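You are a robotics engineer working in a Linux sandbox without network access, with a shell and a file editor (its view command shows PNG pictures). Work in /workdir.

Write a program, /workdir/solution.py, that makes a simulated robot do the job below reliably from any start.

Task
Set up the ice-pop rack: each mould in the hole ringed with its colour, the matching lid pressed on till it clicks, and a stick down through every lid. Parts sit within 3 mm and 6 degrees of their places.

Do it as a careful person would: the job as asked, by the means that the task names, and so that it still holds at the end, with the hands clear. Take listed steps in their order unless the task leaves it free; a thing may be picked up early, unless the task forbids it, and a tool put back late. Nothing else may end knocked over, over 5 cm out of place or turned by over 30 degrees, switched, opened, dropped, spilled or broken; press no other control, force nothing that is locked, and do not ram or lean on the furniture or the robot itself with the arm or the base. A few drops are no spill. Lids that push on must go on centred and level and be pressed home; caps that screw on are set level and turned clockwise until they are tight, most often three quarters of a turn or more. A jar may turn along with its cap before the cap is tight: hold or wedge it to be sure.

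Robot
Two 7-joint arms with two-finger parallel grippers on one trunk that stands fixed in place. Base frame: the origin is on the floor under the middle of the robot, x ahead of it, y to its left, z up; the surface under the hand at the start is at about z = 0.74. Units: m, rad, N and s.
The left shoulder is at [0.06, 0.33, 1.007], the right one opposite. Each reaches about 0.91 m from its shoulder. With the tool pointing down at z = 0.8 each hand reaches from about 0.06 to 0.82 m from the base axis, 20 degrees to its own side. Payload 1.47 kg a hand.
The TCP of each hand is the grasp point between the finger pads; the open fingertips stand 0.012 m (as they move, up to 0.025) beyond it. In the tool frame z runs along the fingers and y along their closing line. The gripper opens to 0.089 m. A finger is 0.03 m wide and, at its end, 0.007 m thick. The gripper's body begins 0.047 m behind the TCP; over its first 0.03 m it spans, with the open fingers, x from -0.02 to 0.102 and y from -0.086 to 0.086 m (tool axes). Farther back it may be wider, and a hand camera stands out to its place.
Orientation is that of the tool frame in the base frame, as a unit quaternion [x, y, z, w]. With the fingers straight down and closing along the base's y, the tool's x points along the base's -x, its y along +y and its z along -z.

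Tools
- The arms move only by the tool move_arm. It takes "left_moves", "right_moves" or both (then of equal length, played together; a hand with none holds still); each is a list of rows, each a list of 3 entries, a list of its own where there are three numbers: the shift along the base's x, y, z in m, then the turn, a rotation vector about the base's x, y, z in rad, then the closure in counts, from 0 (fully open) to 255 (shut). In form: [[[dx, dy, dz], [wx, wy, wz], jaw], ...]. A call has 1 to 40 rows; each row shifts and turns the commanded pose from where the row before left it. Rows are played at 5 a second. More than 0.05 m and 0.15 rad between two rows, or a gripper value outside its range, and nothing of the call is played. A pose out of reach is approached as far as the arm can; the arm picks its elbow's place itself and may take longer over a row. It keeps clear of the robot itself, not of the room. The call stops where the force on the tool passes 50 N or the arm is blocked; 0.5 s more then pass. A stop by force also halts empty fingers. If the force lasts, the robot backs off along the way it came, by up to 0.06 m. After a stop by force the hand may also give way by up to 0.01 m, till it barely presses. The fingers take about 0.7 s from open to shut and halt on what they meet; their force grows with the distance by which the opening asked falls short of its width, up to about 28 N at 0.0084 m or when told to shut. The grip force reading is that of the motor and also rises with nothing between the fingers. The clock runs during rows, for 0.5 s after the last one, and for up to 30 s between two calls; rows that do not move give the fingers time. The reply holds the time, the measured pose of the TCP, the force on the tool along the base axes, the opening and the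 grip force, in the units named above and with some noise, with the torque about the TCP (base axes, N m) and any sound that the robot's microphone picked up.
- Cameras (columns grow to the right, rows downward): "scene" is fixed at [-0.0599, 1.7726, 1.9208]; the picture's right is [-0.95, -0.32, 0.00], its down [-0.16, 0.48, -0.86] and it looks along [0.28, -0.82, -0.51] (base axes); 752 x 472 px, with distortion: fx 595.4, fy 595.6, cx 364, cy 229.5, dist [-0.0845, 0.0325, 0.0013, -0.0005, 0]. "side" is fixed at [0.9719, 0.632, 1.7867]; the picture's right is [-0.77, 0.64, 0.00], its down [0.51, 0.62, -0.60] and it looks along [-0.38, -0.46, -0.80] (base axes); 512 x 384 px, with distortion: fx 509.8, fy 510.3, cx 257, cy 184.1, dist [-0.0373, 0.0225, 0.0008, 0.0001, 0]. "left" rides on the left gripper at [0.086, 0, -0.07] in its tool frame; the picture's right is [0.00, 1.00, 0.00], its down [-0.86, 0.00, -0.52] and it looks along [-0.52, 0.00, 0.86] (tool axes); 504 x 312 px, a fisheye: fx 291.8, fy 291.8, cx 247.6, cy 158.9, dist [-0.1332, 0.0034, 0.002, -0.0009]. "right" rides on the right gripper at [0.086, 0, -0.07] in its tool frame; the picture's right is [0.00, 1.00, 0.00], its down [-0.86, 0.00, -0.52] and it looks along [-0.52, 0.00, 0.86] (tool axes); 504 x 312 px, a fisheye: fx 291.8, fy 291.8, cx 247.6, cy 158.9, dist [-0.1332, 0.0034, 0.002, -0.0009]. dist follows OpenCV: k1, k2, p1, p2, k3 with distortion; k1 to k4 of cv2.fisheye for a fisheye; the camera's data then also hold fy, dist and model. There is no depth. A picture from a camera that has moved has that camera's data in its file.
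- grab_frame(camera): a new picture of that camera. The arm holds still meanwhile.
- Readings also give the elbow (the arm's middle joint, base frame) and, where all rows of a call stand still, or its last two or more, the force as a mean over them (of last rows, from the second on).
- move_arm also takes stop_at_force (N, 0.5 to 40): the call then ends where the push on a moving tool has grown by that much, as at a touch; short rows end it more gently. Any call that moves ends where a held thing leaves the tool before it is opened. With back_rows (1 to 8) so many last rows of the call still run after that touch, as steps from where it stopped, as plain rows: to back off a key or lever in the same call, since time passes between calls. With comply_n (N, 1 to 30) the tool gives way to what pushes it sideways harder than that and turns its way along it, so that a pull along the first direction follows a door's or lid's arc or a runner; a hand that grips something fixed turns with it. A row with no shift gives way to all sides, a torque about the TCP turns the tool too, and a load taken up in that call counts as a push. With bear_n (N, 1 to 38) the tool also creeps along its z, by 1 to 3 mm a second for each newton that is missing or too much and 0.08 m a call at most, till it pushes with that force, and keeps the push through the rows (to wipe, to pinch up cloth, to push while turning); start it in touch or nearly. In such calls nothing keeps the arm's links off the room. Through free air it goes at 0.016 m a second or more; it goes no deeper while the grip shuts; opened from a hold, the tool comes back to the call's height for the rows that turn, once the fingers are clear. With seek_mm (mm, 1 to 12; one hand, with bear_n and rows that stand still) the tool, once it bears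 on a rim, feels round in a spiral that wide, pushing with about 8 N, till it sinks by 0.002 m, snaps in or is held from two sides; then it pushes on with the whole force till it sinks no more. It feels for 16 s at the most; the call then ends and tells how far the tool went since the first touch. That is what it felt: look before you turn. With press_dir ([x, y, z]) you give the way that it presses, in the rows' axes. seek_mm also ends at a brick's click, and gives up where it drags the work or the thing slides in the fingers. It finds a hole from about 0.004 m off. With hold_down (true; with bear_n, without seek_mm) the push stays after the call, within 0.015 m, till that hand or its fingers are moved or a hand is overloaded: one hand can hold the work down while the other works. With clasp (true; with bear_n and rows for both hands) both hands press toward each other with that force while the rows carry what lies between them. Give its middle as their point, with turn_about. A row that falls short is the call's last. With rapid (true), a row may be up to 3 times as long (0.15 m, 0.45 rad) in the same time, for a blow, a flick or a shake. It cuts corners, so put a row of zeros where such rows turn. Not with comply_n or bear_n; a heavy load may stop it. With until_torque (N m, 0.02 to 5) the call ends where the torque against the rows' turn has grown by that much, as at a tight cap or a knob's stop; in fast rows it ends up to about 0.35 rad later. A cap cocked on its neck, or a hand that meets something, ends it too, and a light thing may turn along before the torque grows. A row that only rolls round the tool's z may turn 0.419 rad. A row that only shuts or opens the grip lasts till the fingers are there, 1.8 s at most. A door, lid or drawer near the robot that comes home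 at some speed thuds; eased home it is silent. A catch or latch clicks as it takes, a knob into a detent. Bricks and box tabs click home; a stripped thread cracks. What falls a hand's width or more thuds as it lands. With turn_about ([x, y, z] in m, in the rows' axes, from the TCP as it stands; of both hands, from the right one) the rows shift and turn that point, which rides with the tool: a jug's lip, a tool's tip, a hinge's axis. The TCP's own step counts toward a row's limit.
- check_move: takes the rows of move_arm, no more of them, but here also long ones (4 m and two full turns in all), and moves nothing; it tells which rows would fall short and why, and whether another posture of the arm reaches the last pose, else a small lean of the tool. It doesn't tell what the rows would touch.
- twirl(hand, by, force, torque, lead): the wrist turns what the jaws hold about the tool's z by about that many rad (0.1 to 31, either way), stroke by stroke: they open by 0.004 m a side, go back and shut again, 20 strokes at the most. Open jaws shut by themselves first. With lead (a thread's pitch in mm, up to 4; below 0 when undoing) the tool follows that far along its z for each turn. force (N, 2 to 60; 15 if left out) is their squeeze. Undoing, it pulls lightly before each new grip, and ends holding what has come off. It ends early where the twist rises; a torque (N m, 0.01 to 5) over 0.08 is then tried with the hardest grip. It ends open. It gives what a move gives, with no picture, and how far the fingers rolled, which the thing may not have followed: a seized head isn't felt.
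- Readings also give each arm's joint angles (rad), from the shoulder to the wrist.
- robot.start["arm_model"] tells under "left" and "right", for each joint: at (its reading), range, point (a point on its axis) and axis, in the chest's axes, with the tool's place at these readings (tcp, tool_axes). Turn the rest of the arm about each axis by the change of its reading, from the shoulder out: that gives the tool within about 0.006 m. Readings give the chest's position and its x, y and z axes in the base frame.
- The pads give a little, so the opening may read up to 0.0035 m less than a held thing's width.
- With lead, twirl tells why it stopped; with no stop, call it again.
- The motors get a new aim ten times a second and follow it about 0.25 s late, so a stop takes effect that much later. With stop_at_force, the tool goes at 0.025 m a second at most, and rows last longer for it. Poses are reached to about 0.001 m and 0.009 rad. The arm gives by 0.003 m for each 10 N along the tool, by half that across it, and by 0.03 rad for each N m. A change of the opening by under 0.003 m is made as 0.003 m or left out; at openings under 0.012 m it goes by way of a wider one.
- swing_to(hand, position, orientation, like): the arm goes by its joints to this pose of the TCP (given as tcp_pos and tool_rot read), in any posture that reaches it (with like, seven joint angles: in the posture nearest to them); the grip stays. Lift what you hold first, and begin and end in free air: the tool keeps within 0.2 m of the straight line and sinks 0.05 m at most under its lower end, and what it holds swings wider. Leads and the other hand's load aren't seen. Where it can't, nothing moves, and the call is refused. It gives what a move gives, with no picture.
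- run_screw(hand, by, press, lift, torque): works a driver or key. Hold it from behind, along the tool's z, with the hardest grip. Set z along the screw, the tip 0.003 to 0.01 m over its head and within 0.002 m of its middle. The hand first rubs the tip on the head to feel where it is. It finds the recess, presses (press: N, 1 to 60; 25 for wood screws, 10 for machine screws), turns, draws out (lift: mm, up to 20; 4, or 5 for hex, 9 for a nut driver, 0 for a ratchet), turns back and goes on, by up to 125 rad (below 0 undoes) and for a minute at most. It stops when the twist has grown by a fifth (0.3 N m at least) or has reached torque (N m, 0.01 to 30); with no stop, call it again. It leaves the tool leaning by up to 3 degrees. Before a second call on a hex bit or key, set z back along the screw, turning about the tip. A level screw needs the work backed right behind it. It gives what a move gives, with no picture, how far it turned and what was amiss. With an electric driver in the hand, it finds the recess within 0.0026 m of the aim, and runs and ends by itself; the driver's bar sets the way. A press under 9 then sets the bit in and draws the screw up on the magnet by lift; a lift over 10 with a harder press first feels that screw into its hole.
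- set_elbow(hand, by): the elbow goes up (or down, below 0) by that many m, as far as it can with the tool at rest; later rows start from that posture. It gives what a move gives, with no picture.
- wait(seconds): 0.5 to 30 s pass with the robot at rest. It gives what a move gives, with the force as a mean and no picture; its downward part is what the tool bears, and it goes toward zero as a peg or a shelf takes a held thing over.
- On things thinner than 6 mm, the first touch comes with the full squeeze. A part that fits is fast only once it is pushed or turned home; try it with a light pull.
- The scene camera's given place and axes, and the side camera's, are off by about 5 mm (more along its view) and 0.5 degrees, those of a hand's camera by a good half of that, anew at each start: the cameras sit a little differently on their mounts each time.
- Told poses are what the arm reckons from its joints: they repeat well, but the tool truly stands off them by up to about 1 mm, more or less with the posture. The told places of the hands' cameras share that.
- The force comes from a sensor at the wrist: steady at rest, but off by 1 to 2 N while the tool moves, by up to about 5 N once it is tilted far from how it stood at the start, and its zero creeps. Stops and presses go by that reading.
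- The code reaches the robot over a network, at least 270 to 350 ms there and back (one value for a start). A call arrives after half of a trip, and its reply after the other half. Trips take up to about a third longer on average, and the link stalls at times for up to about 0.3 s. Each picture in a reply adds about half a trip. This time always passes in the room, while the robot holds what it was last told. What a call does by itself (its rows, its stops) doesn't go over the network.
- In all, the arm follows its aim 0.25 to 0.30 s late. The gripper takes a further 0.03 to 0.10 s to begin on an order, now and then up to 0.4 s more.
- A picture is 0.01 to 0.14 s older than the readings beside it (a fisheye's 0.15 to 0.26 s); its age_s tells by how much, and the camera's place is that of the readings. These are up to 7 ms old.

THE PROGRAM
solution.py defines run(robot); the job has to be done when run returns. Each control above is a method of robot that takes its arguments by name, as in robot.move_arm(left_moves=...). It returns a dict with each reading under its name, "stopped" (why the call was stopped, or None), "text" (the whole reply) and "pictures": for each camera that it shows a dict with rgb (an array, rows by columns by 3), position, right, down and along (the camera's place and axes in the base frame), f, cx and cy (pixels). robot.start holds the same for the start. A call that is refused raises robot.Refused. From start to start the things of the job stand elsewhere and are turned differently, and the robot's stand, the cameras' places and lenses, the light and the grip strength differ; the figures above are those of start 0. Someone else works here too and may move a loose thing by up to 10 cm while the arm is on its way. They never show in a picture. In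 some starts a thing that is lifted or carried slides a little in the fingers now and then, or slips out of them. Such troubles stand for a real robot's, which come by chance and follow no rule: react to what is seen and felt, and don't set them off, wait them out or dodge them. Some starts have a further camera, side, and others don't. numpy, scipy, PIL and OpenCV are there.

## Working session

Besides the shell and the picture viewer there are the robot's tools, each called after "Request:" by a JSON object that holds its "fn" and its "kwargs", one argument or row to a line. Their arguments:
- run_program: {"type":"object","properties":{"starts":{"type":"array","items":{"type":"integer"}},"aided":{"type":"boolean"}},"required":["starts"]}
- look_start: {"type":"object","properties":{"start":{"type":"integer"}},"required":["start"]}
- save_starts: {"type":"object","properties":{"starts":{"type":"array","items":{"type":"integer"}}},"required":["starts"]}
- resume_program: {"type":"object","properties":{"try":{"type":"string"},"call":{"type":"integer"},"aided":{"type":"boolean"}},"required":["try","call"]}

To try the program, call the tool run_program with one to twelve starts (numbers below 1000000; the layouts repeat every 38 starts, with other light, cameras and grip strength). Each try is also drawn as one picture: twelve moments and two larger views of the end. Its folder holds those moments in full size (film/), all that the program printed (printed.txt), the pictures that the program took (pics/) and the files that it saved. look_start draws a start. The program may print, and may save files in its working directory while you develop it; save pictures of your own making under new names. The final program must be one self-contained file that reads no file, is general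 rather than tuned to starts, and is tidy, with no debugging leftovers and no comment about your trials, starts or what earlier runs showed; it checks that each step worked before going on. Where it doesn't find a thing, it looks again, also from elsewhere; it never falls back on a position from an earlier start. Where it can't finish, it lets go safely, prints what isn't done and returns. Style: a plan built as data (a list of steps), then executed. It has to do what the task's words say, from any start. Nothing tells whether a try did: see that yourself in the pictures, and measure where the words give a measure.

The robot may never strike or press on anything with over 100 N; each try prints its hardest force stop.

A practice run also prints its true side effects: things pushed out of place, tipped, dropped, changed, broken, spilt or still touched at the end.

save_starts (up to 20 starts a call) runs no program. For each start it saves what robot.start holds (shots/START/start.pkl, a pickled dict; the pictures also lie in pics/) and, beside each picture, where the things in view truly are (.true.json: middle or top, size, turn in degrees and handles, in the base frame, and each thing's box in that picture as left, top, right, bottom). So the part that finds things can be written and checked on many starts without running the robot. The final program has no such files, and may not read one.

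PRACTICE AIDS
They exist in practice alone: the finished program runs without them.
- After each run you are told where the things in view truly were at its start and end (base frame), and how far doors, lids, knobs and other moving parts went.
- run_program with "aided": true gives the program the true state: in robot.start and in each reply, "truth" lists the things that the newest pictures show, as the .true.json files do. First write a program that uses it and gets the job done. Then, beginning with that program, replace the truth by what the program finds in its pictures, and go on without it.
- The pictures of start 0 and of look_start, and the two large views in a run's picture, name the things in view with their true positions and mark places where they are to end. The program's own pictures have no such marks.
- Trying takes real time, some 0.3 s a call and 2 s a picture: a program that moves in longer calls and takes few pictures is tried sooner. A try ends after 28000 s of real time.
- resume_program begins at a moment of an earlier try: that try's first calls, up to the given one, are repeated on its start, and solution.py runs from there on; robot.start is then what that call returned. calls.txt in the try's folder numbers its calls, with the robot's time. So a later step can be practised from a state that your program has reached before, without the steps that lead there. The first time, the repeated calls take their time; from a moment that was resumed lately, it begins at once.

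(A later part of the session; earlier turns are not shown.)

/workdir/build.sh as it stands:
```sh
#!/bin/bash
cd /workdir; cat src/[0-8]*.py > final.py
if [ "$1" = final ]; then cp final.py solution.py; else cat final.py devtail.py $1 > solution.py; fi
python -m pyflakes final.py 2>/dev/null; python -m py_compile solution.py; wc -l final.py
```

```bash
cd /workdir && ./build.sh final && sed -n 1,520p solution.py
```

```text
2027 final.py
"""Sets up the ice-pop rack: moulds into their holes, lids pressed on, a stick through every lid.

Everything is found with the two hand cameras, by fitting solid models of the parts to the pictures.
"""
import collections
import contextlib
import functools
import itertools

import cv2
import numpy as np
from scipy import ndimage
from scipy.optimize import linear_sum_assignment
from scipy.spatial import ConvexHull
from scipy.spatial.distance import cdist
from scipy.spatial.transform import Rotation


class Setback(Exception):
    """A step did not go as meant; the scene has to be looked at again."""


class Stall(Setback):
    """An arm came to a halt short of its aim, without touching anything."""


# ----------------------------------------------------------------- geometry

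UP = np.array([0.0, 0.0, 1.0])


def rigid(turn=(0, 0, 0), shift=(0, 0, 0)):
    """A 4 x 4 pose from a rotation vector and a shift."""
    pose = np.eye(4)
    pose[:3, :3] = cv2.Rodrigues(np.array(turn, float))[0]
    pose[:3, 3] = shift
    return pose


def level(x, y, z, yaw=0.0):
    return rigid((0, 0, yaw), (x, y, z))


def shifted(pose, shift):
    return rigid(shift=shift) @ pose


def raised(pose, height):
    return shifted(pose, UP * height)


def twisted(pose, twist, centre):
    """The pose turned about the centre by twist[:3], then shifted by twist[3:]."""
    return rigid(twist[:3], centre + twist[3:]) @ shifted(pose, -centre)


def inverse(pose):
    back = np.eye(4)
    back[:3, :3] = pose[:3, :3].T
    back[:3, 3] = -pose[:3, 3] @ pose[:3, :3]
    return back


def carry(pose, points):
    return np.asarray(points, float) @ pose[:3, :3].T + pose[:3, 3]


def turn_of(matrix):
    return Rotation.from_matrix(matrix[:3, :3]).as_rotvec()


def yaw_of(pose):
    return np.arctan2(pose[1, 0], pose[0, 0])


def lean_of(pose):
    return np.arccos(np.clip(pose[2, 2], -1, 1))


def wrap(angle, period=2 * np.pi):
    return (angle + period / 2) % period - period / 2


def norm(vectors):
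    return np.linalg.norm(vectors, axis=-1)


def dot(a, b):
    return np.sum(a * b, axis=-1)


def unit(vectors):
    return vectors / (norm(vectors)[..., None] + 1e-12)


def box(xs, ys, zs):
    return np.array(list(itertools.product(xs, ys, zs)), float)


class Shape:
    """A solid made of turned profiles and convex blocks, with its sharp edges (built in mm)."""

    def __init__(self, contour_only=False):
        self.contour_only = contour_only
        self.bands = np.zeros((0, 4))
        self.blocks = []
        self.points = np.zeros((0, 3))
        self.tangents = np.zeros((0, 3))
        self.corners = np.zeros((0, 3))

    def middle(self):
        return (self.corners.min(0) + self.corners.max(0)) / 2

    def radius(self):
        return norm(self.corners - self.middle).max()

    def body(self):
        """Some points spread just under the surface."""
        return self.middle + 0.92 * (self.points[::len(self.points) // 40] - self.middle)

    def lathe(self, profile):
        profile = np.array(profile, float) / 1000
        self.bands = np.vstack([self.bands, np.hstack([profile[:-1], profile[1:]])])
        angles = np.linspace(0, 2 * np.pi, 16, endpoint=False)
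        for r, z in profile:
            ring = np.c_[r * np.cos(angles), r * np.sin(angles), np.full(16, z)]
            self.corners = np.vstack([self.corners, ring])
        return self

    def block(self, corners):
        corners = np.array(corners, float) / 1000
        self.blocks.append(np.unique(ConvexHull(corners).equations.round(7), axis=0))
        self.corners = np.vstack([self.corners, corners])
        return self

    def circle(self, r, z, centre=(0, 0), count=48):
        angles = np.linspace(0, 2 * np.pi, count, endpoint=False)
        cos, sin = np.cos(angles), np.sin(angles)
        points = np.c_[centre[0] + r * cos, centre[1] + r * sin, np.full(count, z)]
        return self._edges(points, np.c_[-sin, cos, 0 * cos])

    def line(self, a, b, count):
        a, b = np.array(a, float), np.array(b, float)
        parts = (np.arange(count) + 1.0) / (count + 1)
        return self._edges(a + parts[:, None] * (b - a), np.tile(unit(b - a), (count, 1)))

    def rectangle(self, xs, ys, z, counts):
        for y in ys:
            self.line((xs[0], y, z), (xs[1], y, z), counts[0])
        for x in xs:
            self.line((x, ys[0], z), (x, ys[1], z), counts[1])
        return self

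    def _edges(self, points, tangents):
        self.points = np.vstack([self.points, points / 1000])
        self.tangents = np.vstack([self.tangents, tangents])
        return self

    def outline(self, eye):
        """The sharp edges, and the lines where the turned walls curve out of the eye's sight."""
        points, tangents = [self.points], [self.tangents]
        far, bearing = np.hypot(eye[0], eye[1]), np.arctan2(eye[1], eye[0])
        for r0, z0, r1, z1 in self.bands[self.bands[:, 3] - self.bands[:, 1] > 0.008]:
            cos = (r0 + (r1 - r0) / (z1 - z0) * (eye[2] - z0)) / (far + 1e-9)
            if abs(cos) < 0.95:
                parts = np.linspace(0.1, 0.9, int((z1 - z0) / 0.004) + 2)[:, None]
                for angle in bearing + np.arccos(cos) * np.array([-1, 1]):
                    a = np.array([r0 * np.cos(angle), r0 * np.sin(angle), z0])
                    b = np.array([r1 * np.cos(angle), r1 * np.sin(angle), z1])
                    points.append(a + parts * (b - a))
                    tangents.append(np.tile(unit(b - a), (len(parts), 1)))
        return np.vstack(points), np.vstack(tangents)

    def hit(self, eye, rays):
        """How far along each ray the solid is first met, in ray lengths (inf for a miss)."""
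        first = np.full(len(rays), np.inf)
        to_middle = self.middle - eye
        near = (rays @ to_middle) ** 2 > (to_middle @ to_middle - self.radius ** 2) * dot(rays, rays)
        if not near.any():
            return first
        rays, found = rays[near], first[near]
        with np.errstate(all="ignore"):
            for r0, z0, r1, z1 in self.bands:
                if z0 == z1:
                    t = (z0 - eye[2]) / rays[:, 2]
                    r = norm(eye[:2] + t[:, None] * rays[:, :2])
                    found = np.where((t > 0) & ((r - r0) * (r - r1) <= 0), np.minimum(found, t), found)
                    continue
                slope = (r1 - r0) / (z1 - z0)
                r_eye, r_ray = r0 + slope * (eye[2] - z0), slope * rays[:, 2]
                a = rays[:, 0] ** 2 + rays[:, 1] ** 2 - r_ray ** 2
                b = rays[:, :2] @ eye[:2] - r_eye * r_ray
                root = np.sqrt(b * b - a * (eye[:2] @ eye[:2] - r_eye ** 2))
                for t in ((-b - root) / a, (-b + root) / a):
                    z = eye[2] + t * rays[:, 2]
                    found = np.where((t > 0) & ((z - z0) * (z - z1) <= 0), np.minimum(found, t), found)
            for planes in self.blocks:
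                speed = rays @ planes[:, :3].T + 1e-15
                t = -(planes[:, :3] @ eye + planes[:, 3]) / speed
                enter = np.where(speed < 0, t, -np.inf).max(1)
                leave = np.where(speed > 0, t, np.inf).min(1)
                found = np.where((enter > 0) & (enter < leave), np.minimum(found, enter), found)
        first[near] = found
        return first


def first_hit(solids, eye, rays):
    """The nearest of several (shape, pose) pairs along each ray from the eye."""
    first = np.full(len(rays), np.inf)
    for shape, pose in solids:
        first = np.minimum(first, shape.hit((eye - pose[:3, 3]) @ pose[:3, :3], rays @ pose[:3, :3]))
    return first


# ----------------------------------------------------------------- arms

UPPER_ARM, FOREARM, FOREARM_BEND = 0.2977, 0.3512, np.radians(12.75)
WRIST_OFFSET, WRIST_RADIUS, TOOL_LENGTH = 0.076, 0.07, 0.2465
MAX_STRETCH = 0.640
MAX_ROLL, MAX_SHOULDER_TURN = np.radians(145), np.radians(100)
HIGH = 1.05
OPENINGS = [0.0, 0.004, 0.026, 0.051, 0.061, 0.068, 0.0888]
JAW_COUNTS = [255, 245, 180, 110, 80, 60, 0]
TIP_LENGTHS = [0.025, 0.025, 0.025, 0.0227, 0.0211, 0.0196, 0.0125]
OPEN, SHUT = OPENINGS[-1], OPENINGS[0]


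def tip_length(opening):
    """How far the fingertips stand beyond the TCP."""
    return np.interp(opening, OPENINGS, TIP_LENGTHS)


def tool_pose(point, yaw, tilt=0.0):
    """The tool pointing down; a positive tilt swings the fingers away from the camera's side."""
    return level(*point, yaw) @ rigid((0, np.pi - tilt, 0))


def lean_and_yaw(pose):
    """Splits a tool's orientation into a yaw about the vertical and the lean that follows it."""
    axis = np.cross(-UP, pose[:3, 2])
    lean = unit(axis) * np.arctan2(norm(axis), -pose[2, 2])
    return lean, yaw_of(rigid(-lean) @ pose) + np.pi


Posture = collections.namedtuple("Posture", "stretch roll elbow wrist usual")


class Arm:
    def __init__(self, robot, side):
        start = robot.start
        self.robot, self.side, self.other = robot, side, None
        self.sign = 1 if side == "left" else -1
        self.shoulder = np.add(start["chest position"], start["arm_model"][side]["point"][0])
        self.jaw, self.parked, self.heard, self.misses = OPEN, False, "", []
        self.load, self.hold, self.grasp = None, None, 0.0
        self.read(start)
        self.mount = inverse(self.pose) @ camera_pose(start["pictures"][side])
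        self.gains = colour_gains(start["pictures"][side])

    def read(self, reply):
        side = self.side
        self.pose = rigid(Rotation.from_quat(reply[side + "_tool_rot"]).as_rotvec(), reply[side + "_tcp_pos"])
        self.opening = reply[side + "_gripper_width"]
        self.fingers = finger_shape(round(self.opening * 1000))
        self.joints = list(reply[side + "_joint angles"])
        self.roll = np.pi + self.sign * self.joints[6]
        self.elbow, self.force = np.array(reply[side + "_elbow"]), norm(reply[side + "_force"])
        self.heard += str(reply.get("heard", ""))
        if self.load:
            self.load.pose = self.pose @ self.hold

    def posture(self, poses):
        """With the elbow up: the stretch from shoulder to wrist, the last joint's roll, the places of elbow and wrist,
        and whether the wrist bends the usual way."""
        along = poses[..., :3, 2]
        flange = forearm = poses[..., :3, 3] - TOOL_LENGTH * along - self.shoulder
        for _ in range(3):
            out = unit(forearm - dot(forearm, along)[..., None] * along)
            wrist = flange - WRIST_OFFSET * out
            stretch, way = norm(wrist), unit(wrist)
            up = unit(UP - way[..., 2:] * way)
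            cos = (FOREARM ** 2 + stretch ** 2 - UPPER_ARM ** 2) / (2 * FOREARM * stretch)
            drop = np.arccos(np.clip(cos, -1, 1))[..., None]
            forearm = way * np.cos(drop + FOREARM_BEND) - up * np.sin(drop + FOREARM_BEND)
        roll = np.arctan2(dot(out, -poses[..., :3, 1]), dot(out, -poses[..., :3, 0])) % (2 * np.pi)
        elbow = self.shoulder + wrist - FOREARM * (way * np.cos(drop) - up * np.sin(drop))
        bend = along - dot(along, forearm)[..., None] * forearm
        usual = (norm(bend) > 0.25) & (bend[..., 2] < 0.1 * norm(bend))
        return Posture(stretch, roll, elbow, self.shoulder + wrist, usual)

    def reaches(self, poses):
        stretch, roll, _, _, usual = self.posture(poses)
        flange = poses[..., :3, 3] - TOOL_LENGTH * poses[..., :3, 2]
        off_trunk = (flange[..., 0] > 0.16) | (flange[..., 1] * self.sign > 0.1)
        return usual & off_trunk & (stretch > 0.27) & (stretch < MAX_STRETCH) & (abs(roll - np.pi) < MAX_ROLL)

    def bearing(self, point):
        return np.arctan2(point[1] - self.shoulder[1], point[0] - self.shoulder[0])

    def drawn_in(self, pose):
        """The pose, moved level toward the shoulder as far as it takes to be within reach."""
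        for _ in range(4):
            excess = self.posture(pose).stretch - MAX_STRETCH
            if excess > 0:
                pose = shifted(pose, excess * unit((self.shoulder - pose[:3, 3]) * (1, 1, 0)))
        return pose

    def path(self, waypoints, stride=0.04):
        """Poses a row apart through the waypoints, turning the way that the last joint allows."""
        def coordinates(pose, roll):
            lean, yaw = lean_and_yaw(pose)
            return np.r_[pose[:3, 3], lean, roll + wrap(yaw - self.bearing(pose[:3, 3]) - roll)]

        poses, here = [], coordinates(self.pose, self.roll)
        for waypoint in waypoints:
            there = coordinates(waypoint, self.posture(waypoint).roll)
            swing = self.bearing(there) - self.bearing(here) + there[6] - here[6]
            turn = np.hypot(swing, norm(there[3:6] - here[3:6]))
            count = int(max(norm(there[:3] - here[:3]) / stride, turn / 0.12)) + 1
            for part in np.arange(1, count + 1) / count:
                c = here + part * (there - here)
                pose = tool_pose(c[:3], c[6] + self.bearing(c))
                pose[:3, :3] = rigid(c[3:6])[:3, :3] @ pose[:3, :3]
                poses.append(self.drawn_in(pose))
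            here = there
        return poses

    def call(self, tool, **arguments):
        """Uses one of the robot's tools and reads the reply; tells why the call was stopped, if it was."""
        try:
            reply = getattr(self.robot, tool)(**arguments)
        except self.robot.Refused as refusal:
            raise Setback(f"{tool} was refused: {refusal}") from refusal
        self.read(reply)
        if self.load and self.opening < self.grasp / 2:
            lost, self.load = self.load, None
            lost.lose()
            raise Setback(f"the {lost} slipped out of the fingers")
        return reply["stopped"] or ""

    def steps(self, poses):
        """The shift and the turn that lead to each of the poses from the one before."""
        return [(b[:3, 3] - a[:3, 3], turn_of(b @ inverse(a))) for a, b in zip([self.pose] + poses, poses)]

    def can_go(self, pose):
        """Whether the arm gets to the pose without meeting its limits or the other arm."""
        rows = [[shift.tolist(), turn.tolist(), 0] for shift, turn in self.steps(self.path([pose])[::-3][::-1])]
        with contextlib.suppress(self.robot.Refused):
            return "fall short" not in self.robot.check_move(**{self.side + "_moves": rows})["text"]
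        return False

    def play(self, poses, hold=1, **options):
        """Sends the poses as rows, and some rows that stand still."""
        counts = int(round(np.interp(self.jaw, OPENINGS, JAW_COUNTS)))
        rows = []
        for shift, turn in self.steps(poses):
            count = int(max(norm(shift) / 0.049, norm(turn) / 0.147)) + 1
            rows += [[(shift / count).tolist(), (turn / count).tolist(), counts]] * count
        rows += [[[0, 0, 0], [0, 0, 0], counts]] * hold
        for first in range(0, len(rows), 40):
            stopped = self.call("move_arm", **{self.side + "_moves": rows[first:first + 40]}, **options)
            if stopped:
                return stopped
        return ""

    def is_at(self, pose, tolerance):
        return norm((pose - self.pose)[:3, 3]) < tolerance and norm(turn_of(pose @ inverse(self.pose))) < 15 * tolerance

    def go(self, *waypoints, stride=0.04):
        """Goes through the waypoints, and makes sure that it has come to the last."""
        end = self.drawn_in(waypoints[-1])
        for _ in range(3):
            if self.is_at(end, 0.002):
                return
            stopped = self.play(self.path(waypoints, stride), hold=2)
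            if stopped and "left the tool" not in stopped:
                raise Setback(stopped)
            if self.force > 12:
                raise Setback(f"the {self.side} hand presses on something")
            if not stopped:
                waypoints = waypoints[-1:]
        if not self.is_at(end, 0.006):
            raise Stall(f"the {self.side} arm does not get there")

    def unwind(self, point):
        """Swings a shoulder that has turned back to front into its usual posture, high up on the way to the point."""
        bearing = self.bearing(point)
        spot = carry(level(*self.shoulder[:2], HIGH, bearing), (0.5, 0, 0))
        with contextlib.suppress(Stall):
            self.go(raised(self.pose, 0.05), tool_pose(spot, bearing + np.clip(self.roll, 1.0, 5.3)))
        like = [float(-self.sign * bearing), 0.3, 0.0, self.joints[3], 0.0, *self.joints[5:]]
        with contextlib.suppress(self.robot.Refused):
            self.read(self.robot.swing_to(hand=self.side, position=self.pose[:3, 3].tolist(), like=like,
                                          orientation=Rotation.from_matrix(self.pose[:3, :3]).as_quat().tolist()))

    def raise_elbow(self):
        sag = self.posture(self.pose).elbow[2] - self.elbow[2]
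        if sag > 0.02:
            with contextlib.suppress(self.robot.Refused):
                self.read(self.robot.set_elbow(hand=self.side, by=float(sag + 0.01)))

    def settle(self, target):
        """Goes to a pose nearby and takes out what error is left, in damped steps since the joints overshoot."""
        self.go(target, stride=0.015)
        for _ in range(2):
            if not self.is_at(target, 0.0006):
                self.play([shifted(target, 0.35 * (self.pose - target)[:3, 3])], hold=2)

    def feel(self, target, force=4.0, stride=0.005):
        """Moves slowly toward the target and stops at a touch; gives the distance that is left."""
        stopped = self.play(self.path([target], stride), stop_at_force=force)
        if stopped and "force" not in stopped:
            raise Setback(stopped)
        return norm((target - self.pose)[:3, 3])

    def descend(self, target, by_touch):
        if by_touch and self.feel(target, 6.0) > 0.01:
            raise Setback(f"the {self.side} hand met something on its way down")
        self.go(target, stride=0.03)

    def set_jaw(self, opening):
        self.jaw = opening
        self.play([], hold=3)

    def seek(self):
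        """Bears down lightly and feels round in a spiral till the held part sinks."""
        self.play([], hold=8, bear_n=10, press_dir=[0, 0, -1], seek_mm=4)

    @property
    def clicked(self):
        return "snap" in self.heard or "click" in self.heard


# ----------------------------------------------------------------- the things of the job

TABLE = 0.74
RACK_HEIGHT = 0.06
HOLES = {"green": (0.08, 0.04), "yellow": (0.0, 0.04), "red": (-0.08, 0.04),
         "orange": (0.08, -0.04), "white": (0.0, -0.04), "purple": (-0.08, -0.04)}
SLOTS = (-0.034, 0.0, 0.034)


def rack_shape():
    shape = Shape().block(box((-123, 123), (-92, 80), (52, 60))).block(box((-123, 123), (-60, 55), (0, 56)))
    for x, y in np.array(list(HOLES.values())) * 1000:
        shape.circle(31, 60, (x, y), 24).circle(22.3, 60, (x, y), 16)
        shape.rectangle((x - 22.1, x + 22.1), (y - 46.2, y - 33.6), 60, (3, 1))
    return shape


def mould_shape():
    shape = Shape().lathe([(0, 0), (16.8, 0), (22.1, 50), (26, 50), (26, 53), (23.3, 53), (23.3, 74),
                           (21.7, 74), (21.7, 53), (15.8, 3), (0, 3)])
    for r, z in (16.8, 0), (26, 50), (26, 53), (23.3, 74), (21.7, 74), (15.8, 3):
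        shape.circle(r, z, count=36)
    return shape


def lid_shape():
    shape = Shape().lathe([(24, 0), (26.5, 0), (26.5, 11), (26, 12), (17.7, 12), (17.7, 10), (24, 10), (24, 0)])
    shape.block(np.vstack([box((-19, 19), (-5.6, 5.6), (10, 12)), box((-9.6, 9.6), (-5.6, 5.6), (19,))]))
    shape.circle(26.5, 0).circle(26, 12).circle(17.7, 12, count=36)
    shape.rectangle((-9.6, 9.6), (-5.6, 5.6), 19, (5, 2)).rectangle((-7.6, 7.6), (-3.6, 3.6), 19, (3, 1))
    for y in -5.6, 5.6:
        shape.line((-17, y, 10), (17, y, 10), 8)
        for sign in -1, 1:
            shape.line((sign * 19, y, 12), (sign * 9.6, y, 19), 2)
    return shape


def stick_shape():
    arc = [(5 * np.cos(angle), 5 * np.sin(angle)) for angle in np.linspace(0, np.pi, 7)]
    rim = [(x, 109 + z) for x, z in arc] + [(-x, 5 - z) for x, z in arc]
    shape = Shape(contour_only=True).block([(x, y, z) for x, z in rim for y in (-1, 1)])
    for (x0, z0), (x1, z1) in zip(rim, rim[1:] + rim[:1]):
        count = 1 if abs(z1 - z0) < 10 else 16
        for y in -1, 1:
            shape.line((x0, y, z0), (x1, y, z1), count)
        shape.line((x0, -1, z0), (x0, 1, z0), 1)
    return shape


def stand_shape():
    shape = Shape().block(box((-68.7, 68.7), (-20.1, 20.1), (0, 9.3))).block(box((-51, 51), (-11, 11), (9.3, 44.4)))
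    shape.rectangle((-68.7, 68.7), (-20.1, 20.1), 0, (12, 5)).rectangle((-68.7, 68.7), (-20.1, 20.1), 9.3, (12, 5))
    shape.rectangle((-51, 51), (-11, 11), 44.4, (10, 4))
    for x, y in itertools.product((-51, 51), (-11, 11)):
        shape.line((x, y, 9.3), (x, y, 44.4), 4)
    return shape


@functools.cache
def finger_shape(opening_mm):
    """Both fingers with their links, a little larger than they are."""
    shape, half, tip = Shape(), opening_mm / 2, tip_length(opening_mm / 1000) * 1000
    for sign in -1, 1:
        for width, thickness, front, back in (16, 8.5, 1, -45), (16, 15, -7, -45), (20, 45, -36, -80):
            faces = sign * (half - 0.5), sign * (half + thickness)
            shape.block(box((-width, width), faces, (tip + front, tip + back)))
    return shape


SHAPES = {"rack": rack_shape(), "mould": mould_shape(), "lid": lid_shape(), "stick": stick_shape(),
          "stand": stand_shape(), "crate": Shape().block(box((-125, 125), (-94, 82), (0, 60)))}

# How a part can lie on the table: the lean of its axis and its spin about that axis, in degrees.
RESTS = {"mould": [(0, 0), (79.6, 0), (180, 0)], "lid": [(0, 0), (90, 0), (180, 0)], "stick": [(90, 90), (90, 0)]}


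def rest_pose(kind, lean, spin):
    """The part with its lowest point on the table and its middle over the origin, leaning about y."""
    shape = SHAPES[kind]
    pose = rigid((0, np.radians(lean), 0)) @ level(*-shape.middle, np.radians(spin))
    return shifted(pose, UP * (TABLE - carry(pose, shape.corners)[:, 2].min()))


def upended(shape, pose):
```

```bash
cd /workdir && cat src/60_plan.py
```

```text
# ----------------------------------------------------------------- choosing hand and grip

FINGER_HALF_WIDTH = 0.015
MAX_LEAN = np.radians(64)

# How a part may be laid down (lean and spin, as in RESTS). A lid on its edge would roll away, so it is turned over
# by letting it tip from a slant, so high that the hand's camera clears the table.
TIP_LEAN, TIP_HEIGHT = 64, 0.035
LAYINGS = {**RESTS, "lid": [(0, 0), (TIP_LEAN, 0), (180, 0)]}
SLANTS = {"stick": [(54, 90), (54, 0)]}
STOPOVER_COST, CRAMPED, HEMMED_IN, IMPOSSIBLE = 3.0, 12.0, 50.0, 1000.0


@functools.cache
def finger_points(opening):
    """Points on the outside of the fingers, in the tool frame."""
    half, tip = opening * 500, tip_length(opening) * 1000
    return np.vstack([box((-15, -7.5, 0, 7.5, 15), (-half - out, half + out), (tip - back,))
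                      for out, back in ((0, 0), (7, 0), (14.5, 7), (0, 15), (15, 20), (0, 30), (17, 35))]) / 1000


@functools.cache
def body_points(opening):
    """Points on the outside of the links, the palm, the camera and the wrist, in the tool frame."""
    half, tip = opening * 500, tip_length(opening) * 1000
    angles = np.linspace(0, 2 * np.pi, 12, endpoint=False)
    parts = [box((-20, 0, 20), np.linspace(-1, 1, 5) * (half + 30), (tip - 48,)),
             box((-22, 0, 22), np.linspace(-1, 1, 7) * min(half + 50, 86), (-47, -77)),
             box((45, 75, 102), (-30, 0, 30), (-47, -75, -100))]
    parts += [np.c_[52 * np.cos(angles), 60 * np.sin(angles), np.full(12, z)] for z in range(-80, -300, -40)]
    return np.vstack(parts) / 1000


def body_distance(points):
    """From points in the tool frame to the palm, the camera and the wrist; for things too thin for body_points."""
    x, y, z = np.moveaxis(points * 1000, -1, 0)
    solids = [(abs(x) - 22, abs(y) - 86, abs(z + 62) - 15), (abs(x - 62) - 40, abs(y) - 30, abs(z + 73) - 27),
              (np.hypot(x, y) - 56, z + 77)]
    return np.min([norm(np.maximum(np.stack(excess, -1), 0)) for excess in solids], axis=0) / 1000


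def fingers_at(corner, tilt, opening):
    """The tilted tool, with the lower corner of its fingertips (their middle if level) at the given x and z."""
    pose = tool_pose((0, 0, 0), 0, tilt)
    lowest = carry(pose, (np.sign(tilt) * FINGER_HALF_WIDTH, 0, tip_length(opening)))
    return shifted(pose, (np.sign(tilt) * corner[0], 0, corner[1]) - lowest)


class Grip:
    """A way to hold a part: the tool's pose in its frame, and the opening of the fingers on it and round it."""

    def __init__(self, frame, corner, tilt, width, gap, cost=0.0, skims=False):
        self.tool = frame @ fingers_at(corner, tilt, width)
        self.tilt, self.width, self.opening, self.cost, self.skims = tilt, width, width + 2 * gap, cost, skims


@functools.cache
def grips_for(kind):
    """Grips from either end, with the fingers tilted against the part's axis in steps.

    A lying stick is skimmed off its support with the corners of the fingertips, since their flat ends ride over it.
    """
    upright, crosswise, grips = np.eye(4), level(0, 0, 0, np.pi / 2), []
    from_below = upended(SHAPES[kind], upright)
    for tilt in np.radians(np.arange(-90, 91, 9)):
        past_axis = np.interp(abs(tilt), np.radians([11, 27, 45, 63, 72]), [-0.015, -0.006, -0.001, 0.006, 0.009])
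        if kind == "mould":
            grips += [Grip(upright, (past_axis, 0.056), tilt, 0.0466, 0.008),
                      Grip(from_below, (past_axis - 0.004 * np.sin(abs(tilt)), 0.052), tilt, 0.038, 0.01)]
        elif kind == "lid":
            grips += [Grip(upright, (past_axis, 0.002), tilt, 0.0535, 0.007),
                      Grip(from_below, (past_axis, 0.006), tilt, 0.0535, 0.007)]
        else:
            for frame, width, depth, cost in (upright, 0.002, 0.004, 0.0), (crosswise, 0.01, 0.0008, 1.0):
                grips += [Grip(frame, (past_axis, 0.092), tilt, width, (0.02 - width) / 2, cost)]
                for place in np.arange(0.105, 0.06, -0.01) if 0.7 < abs(tilt) < 1.5 else ():
                    corner = (depth, place) - 2 * FINGER_HALF_WIDTH * np.array([np.cos(tilt), np.sin(abs(tilt))])
                    grips += [Grip(frame, corner, tilt, width, (0.017 - width) / 2, cost + 3.0, skims=True)]
    if kind == "mould":
        end_to_end = rigid((np.pi / 2, 0, 0), SHAPES[kind].middle)
        grips += [Grip(end_to_end, (0, -0.005), 0.0, 0.074, 0.007, 8.0)]
    return grips


def lift_height(scene, part, pose):
    """How far the part, lying at the pose, has to rise to get clear of what stands round it."""
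    ghost = part.ghost(pose)
    foot = np.r_[ghost.middle[:2], TABLE]
    tops = [other.heights[1] for other in scene.things(part)
            if other.distance(foot) < 0.07 and not other.kind == part.kind == "stick"]
    return max([0.02] + [top - ghost.heights[0] for top in tops]) + 0.012


def way_up(scene, part):
    """The shifts that free a part: out from under the rack's plate, then up, along its axis if that stands steeply."""
    axis, out = part.pose[:3, 2], np.zeros(3)
    x, y, z = (carry(inverse(scene.rack.pose) @ part.pose, part.shape.corners) - SHAPES["crate"].middle).T
    under = (abs(x) < 0.12) & (abs(y) < 0.09)
    if under.any() and z.max() < RACK_HEIGHT / 2:
        out = np.sign(y.mean()) * (0.094 - abs(y[under]).min()) * scene.rack.pose[:3, 1] + 0.002 * UP
    way = axis / axis[2] if part.kind != "lid" and abs(axis[2]) > 0.8 else UP
    return out, out + way * lift_height(scene, part, part.pose)


def clearances(scene, part, points):
    """The distances from sets of points to each of the things round the part, and to anything foreign."""
    near = [other for other in scene.things(part) if other.distance(points.mean((0, 1))) < 0.32]
    return np.array([scene.room_at(points) - 0.004] + [other.distance(points) for other in near]).min(-1)


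def crowding(scene, arm, part, tools, fingers, bodies):
    """For each pose of the tool, a price for how near the hand and the wrist come to the table and to things on it."""
    points = np.einsum("nij,npj->npi", tools[:, :3, :3], np.hstack([fingers, bodies])) + tools[:, None, :3, 3]
    gaps = [*clearances(scene, part, points), points[:, fingers.shape[1]:, 2].min(1) - TABLE]
    posture = arm.posture(tools)
    forearm = np.linspace(posture.wrist, (posture.wrist + posture.elbow) / 2, 5, axis=1)
    for other in scene.things(part):
        if other.heights[1] > posture.wrist[:, 2].min() - 2 * WRIST_RADIUS:
            gaps.append(other.distance(forearm).min(1) - WRIST_RADIUS)
        if other.kind == "stick" and other.heights[1] > TABLE + 0.03:
            spine = carry(other.pose, np.outer(np.linspace(0, 0.114, 5), UP))
            gaps.append(body_distance((spine - tools[:, None, :3, 3]) @ tools[:, :3, :3]).min(1) - 0.004)
    gaps = np.array(gaps)
    return np.sum((np.maximum(0.012 - gaps, 0) / 0.005) ** 2 + 10 * np.maximum(0.001 - gaps, 0) / 0.001, axis=0)


def awkwardness(scene, arm, part, tools, openings, lift):
    """For each pose of the tool at the part, how cramped the hand and how strained the arm would be."""
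    fingers, bodies = (np.array([points(opening) for opening in openings]) for points in (finger_points, body_points))
    lowest = np.einsum("sgj,gpj->sgp", tools[..., 2, :3], fingers).min(-1) + tools[..., 2, 3]
    able = (tools[..., 2, 2] < -np.cos(MAX_LEAN)) & (abs(tools[..., 2, 1]) < 0.2) & (lowest > TABLE - 0.001)
    able[able] = arm.reaches(tools[able]) & arm.reaches(raised(tools[able], lift))
    costs = np.full(able.shape, IMPOSSIBLE)
    if not able.any():
        return costs
    tools, grips = tools[able], np.nonzero(able)[1]
    stretch, roll = arm.posture(tools)[:2]
    off_centre, lean, camera_low = abs(roll - np.pi), np.arccos(-tools[:, 2, 2].clip(-1, 1)), tools[:, 2, 0] < 0
    misses = sum((norm(tools[:, :3, 3] - miss[:3, 3]) < 0.02) & (dot(tools[:, :3, :3], miss[:3, :3]).sum(-1) > 2.9)
                 for miss in arm.misses)
    costs[able] = (crowding(scene, arm, part, tools, fingers[grips], bodies[grips])
                   + (lean / 0.64) ** 2 * (1 + camera_low) + 3.0 * misses
                   + (np.maximum(off_centre - 1.9, 0) / 0.5) ** 2 + 0.1 * off_centre
                   + (np.maximum(stretch - 0.62, 0) / 0.015) ** 2)
    return costs


def spun(pose, count):
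    """The pose at evenly spaced turns about its own z."""
    return [pose @ level(0, 0, 0, spin) for spin in np.arange(count) * 2 * np.pi / count]


class Stop:
    """A pose of a part, with how awkward it is there for each arm, spin of the part and grip.

    Its sequel is the stop at which the part comes to rest when it is let go.
    """

    def __init__(self, scene, part, pose, spin=0.0, colour=None, cost=0.0):
        self.part, self.pose, self.colour, self.arms, self.sequel = part, pose, colour, scene.arms, self
        if part.kind == "stick":
            self.twins = np.array(spun(pose, 2) + spun(upended(part.shape, pose), 2))
        else:
            self.twins = np.array(spun(pose @ level(0, 0, 0, spin), 24))
        grips, lift = grips_for(part.kind), lift_height(scene, part, pose)
        tools, openings = self.twins[:, None] @ np.array([grip.tool for grip in grips]), [g.opening for g in grips]
        self.costs = cost + np.array([awkwardness(scene, arm, part, tools, openings, lift) for arm in scene.arms])


class Route:
    """The least awkward carry between two stops; if aligned, the part ends at the stop's yaw or half a turn off."""

    def __init__(self, start, end, aligned=False):
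        grips = grips_for(start.part.kind)
        total = start.costs[:, :, None] + end.costs[:, None] + [grip.cost for grip in grips]
        if aligned:
            spins = np.arange(len(start.twins))
            total += IMPOSSIBLE * ((spins[:, None] - spins) % (len(spins) // 2) > 0)[..., None]
        self.side, taken, placed, self.choice = np.unravel_index(total.argmin(), total.shape)
        self.cost, self.part, self.arm, self.grip = total.min(), start.part, start.arms[self.side], grips[self.choice]
        self.hold = inverse(start.twins[taken] @ self.grip.tool) @ start.pose
        self.start, self.goal, self.colour = start.pose, end.twins[placed] @ self.grip.tool @ self.hold, end.colour

    def way_out(self, scene):
        """Where to lay the part down if it can't be brought to its place; a stick may be let go aslant."""
        stops = stopovers(scene, self.part, LAYINGS[self.part.kind] + SLANTS.get(self.part.kind, []))
        costs = np.array([stop.costs[self.side, :, self.choice] for stop in stops])
        if not stops or costs.min() >= IMPOSSIBLE:
            return self.start
        stop, placed = np.unravel_index(costs.argmin(), costs.shape)
        return stops[stop].twins[placed] @ self.grip.tool @ self.hold


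class Drag:
    """The least awkward way to draw a stick that lies on the table into the open, under the shut fingertips."""

    def __init__(self, scene, stick):
        self.part, self.cost = stick, IMPOSSIBLE
        shifts = np.array([carry(level(0, 0, 0, yaw), (length, 0, 0))
                           for yaw in np.radians(np.arange(0, 360, 15)) for length in (0.04, 0.07, 0.1, 0.13)])
        body = carry(stick.pose, stick.shape.points)
        room = np.array([clearances(scene, stick, body + share * shifts[:, None]).min(0)
                         for share in np.linspace(0, 1, 9)])
        merit = np.minimum(room[-1], 0.065) - 0.1 * norm(shifts) - (room.min(0) < np.minimum(room[0], 0.005) - 0.001)
        if merit.max() < max(room[0, 0], 0.025):
            return
        self.shift = shifts[merit.argmax()]
        spots = [level(*carry(stick.pose, along * UP)[:2], stick.heights[1]) for along in np.linspace(0.007, 0.107, 5)]
        tips = [fingers_at((0, 0), tilt, SHUT) for tilt in (0.0, -0.25, 0.25, -0.5, 0.5)]
        tools = np.array([turned for spot in spots for turned in spun(spot, 24)])[:, None] @ np.array(tips)
        for arm in scene.arms:
            costs = 40 * norm(tools[..., :2, 3] - stick.middle[:2]) + np.max([
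                awkwardness(scene, arm, stick, shifted(tools, share * self.shift), [SHUT] * len(tips), 0.08)
                for share in (0, 0.5, 1)], axis=0)
            if costs.min() < self.cost:
                self.cost, self.arm, self.tool = costs.min(), arm, tools.reshape(-1, 4, 4)[costs.argmin()]


def stopovers(scene, part, rests):
    """Ways to lay the part down at the places with most room that both arms reach."""
    points = table_grid(CELL).reshape(-1, 3)
    points = points[points[:, 0] > 0.35]
    space = np.min([scene.room_at(points)] + [other.distance(points) for other in scene.things(part)], axis=0)
    farther = np.max([norm((points - arm.shoulder)[:, :2]) for arm in scene.arms], axis=0)
    merit = 3 * np.minimum(space, 0.1) - 0.5 * np.maximum(farther, 0.65) - 0.2 * abs(points[:, 0] - 0.48)
    merit[space < part.shape.radius + 0.008] = -np.inf
    stops = []
    while merit.max() > -np.inf and len(stops) < 60:
        spot = points[merit.argmax()]
        merit[norm(points - spot) < 0.09] = -np.inf
        upright = len(stops)
        for lean, spin in rests:
            for yaw in np.radians(np.arange(0, 360, 40)) if lean % 180 else [0.0]:
                pose = level(*spot[:2], TIP_HEIGHT * (lean == TIP_LEAN), yaw) @ rest_pose(part.kind, lean, spin)
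                stops.append(Stop(scene, part, pose, cost=lean_of(pose)))
                if lean == TIP_LEAN:
                    stops[-1].sequel = stops[upright]
    return stops


def plan_carry(scene, part, colours):
    """The next carry on the easiest way, direct or by stopovers, to the part's place in one of the holes."""
    spin = np.arctan2(part.pose[2, 1], part.pose[2, 0]) if abs(part.pose[2, 2]) < 0.99 else 0.0
    if part.kind == "stick":
        part.pose = part.pose @ level(0, 0, 0, wrap(spin, np.pi / 2))
    start = Stop(scene, part, part.pose, spin)
    ends = [Stop(scene, part, raised(scene.place_of(part.kind, colour), short), spin, colour, 100 * short)
            for colour in colours for short in ((0, 0.012) if part.kind == "stick" else (0,))]
    best = min((Route(start, end, part.kind == "lid") for end in ends), key=lambda route: route.cost)
    total = best.cost
    stops = stopovers(scene, part, LAYINGS[part.kind]) if total > 2 * STOPOVER_COST else []
    if stops:
        to_go = np.array([min(Route(stop.sequel, end).cost for end in ends) for stop in stops]) + STOPOVER_COST
        between = np.array([[Route(a.sequel, b).cost for b in stops] for a in stops]) + STOPOVER_COST
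        for _ in range(2):
            to_go = np.minimum(to_go, (between + to_go).min(1))
        for stop, rest in zip(stops, to_go):
            route = Route(start, stop)
            if route.cost + rest < total:
                best, total = route, route.cost + rest
    if total > CRAMPED and part.kind == "stick" and part.heights[1] < TABLE + 0.015:
        drag = Drag(scene, part)
        if drag.cost + CRAMPED < min(best.cost, IMPOSSIBLE):
            return drag
    if total >= IMPOSSIBLE:
        part.lose()
        raise Setback(f"no hand can bring the {part} to its place")
    return best


def choose_stick(scene, sticks, colours, colour):
    """The stick for the lid of that colour when all are shared out, with the easiest ones taken first."""
    starts = [Stop(scene, stick, stick.pose) for stick in sticks]
    ends = [Stop(scene, sticks[0], scene.place_of("stick", other)) for other in colours]
    costs = np.array([[Route(start, end).cost for start in starts] for end in ends])
    row = colours.index(colour)
    costs[row] *= 2
    return sticks[dict(zip(*linear_sum_assignment(costs))).get(row, costs[row].argmin())]
```

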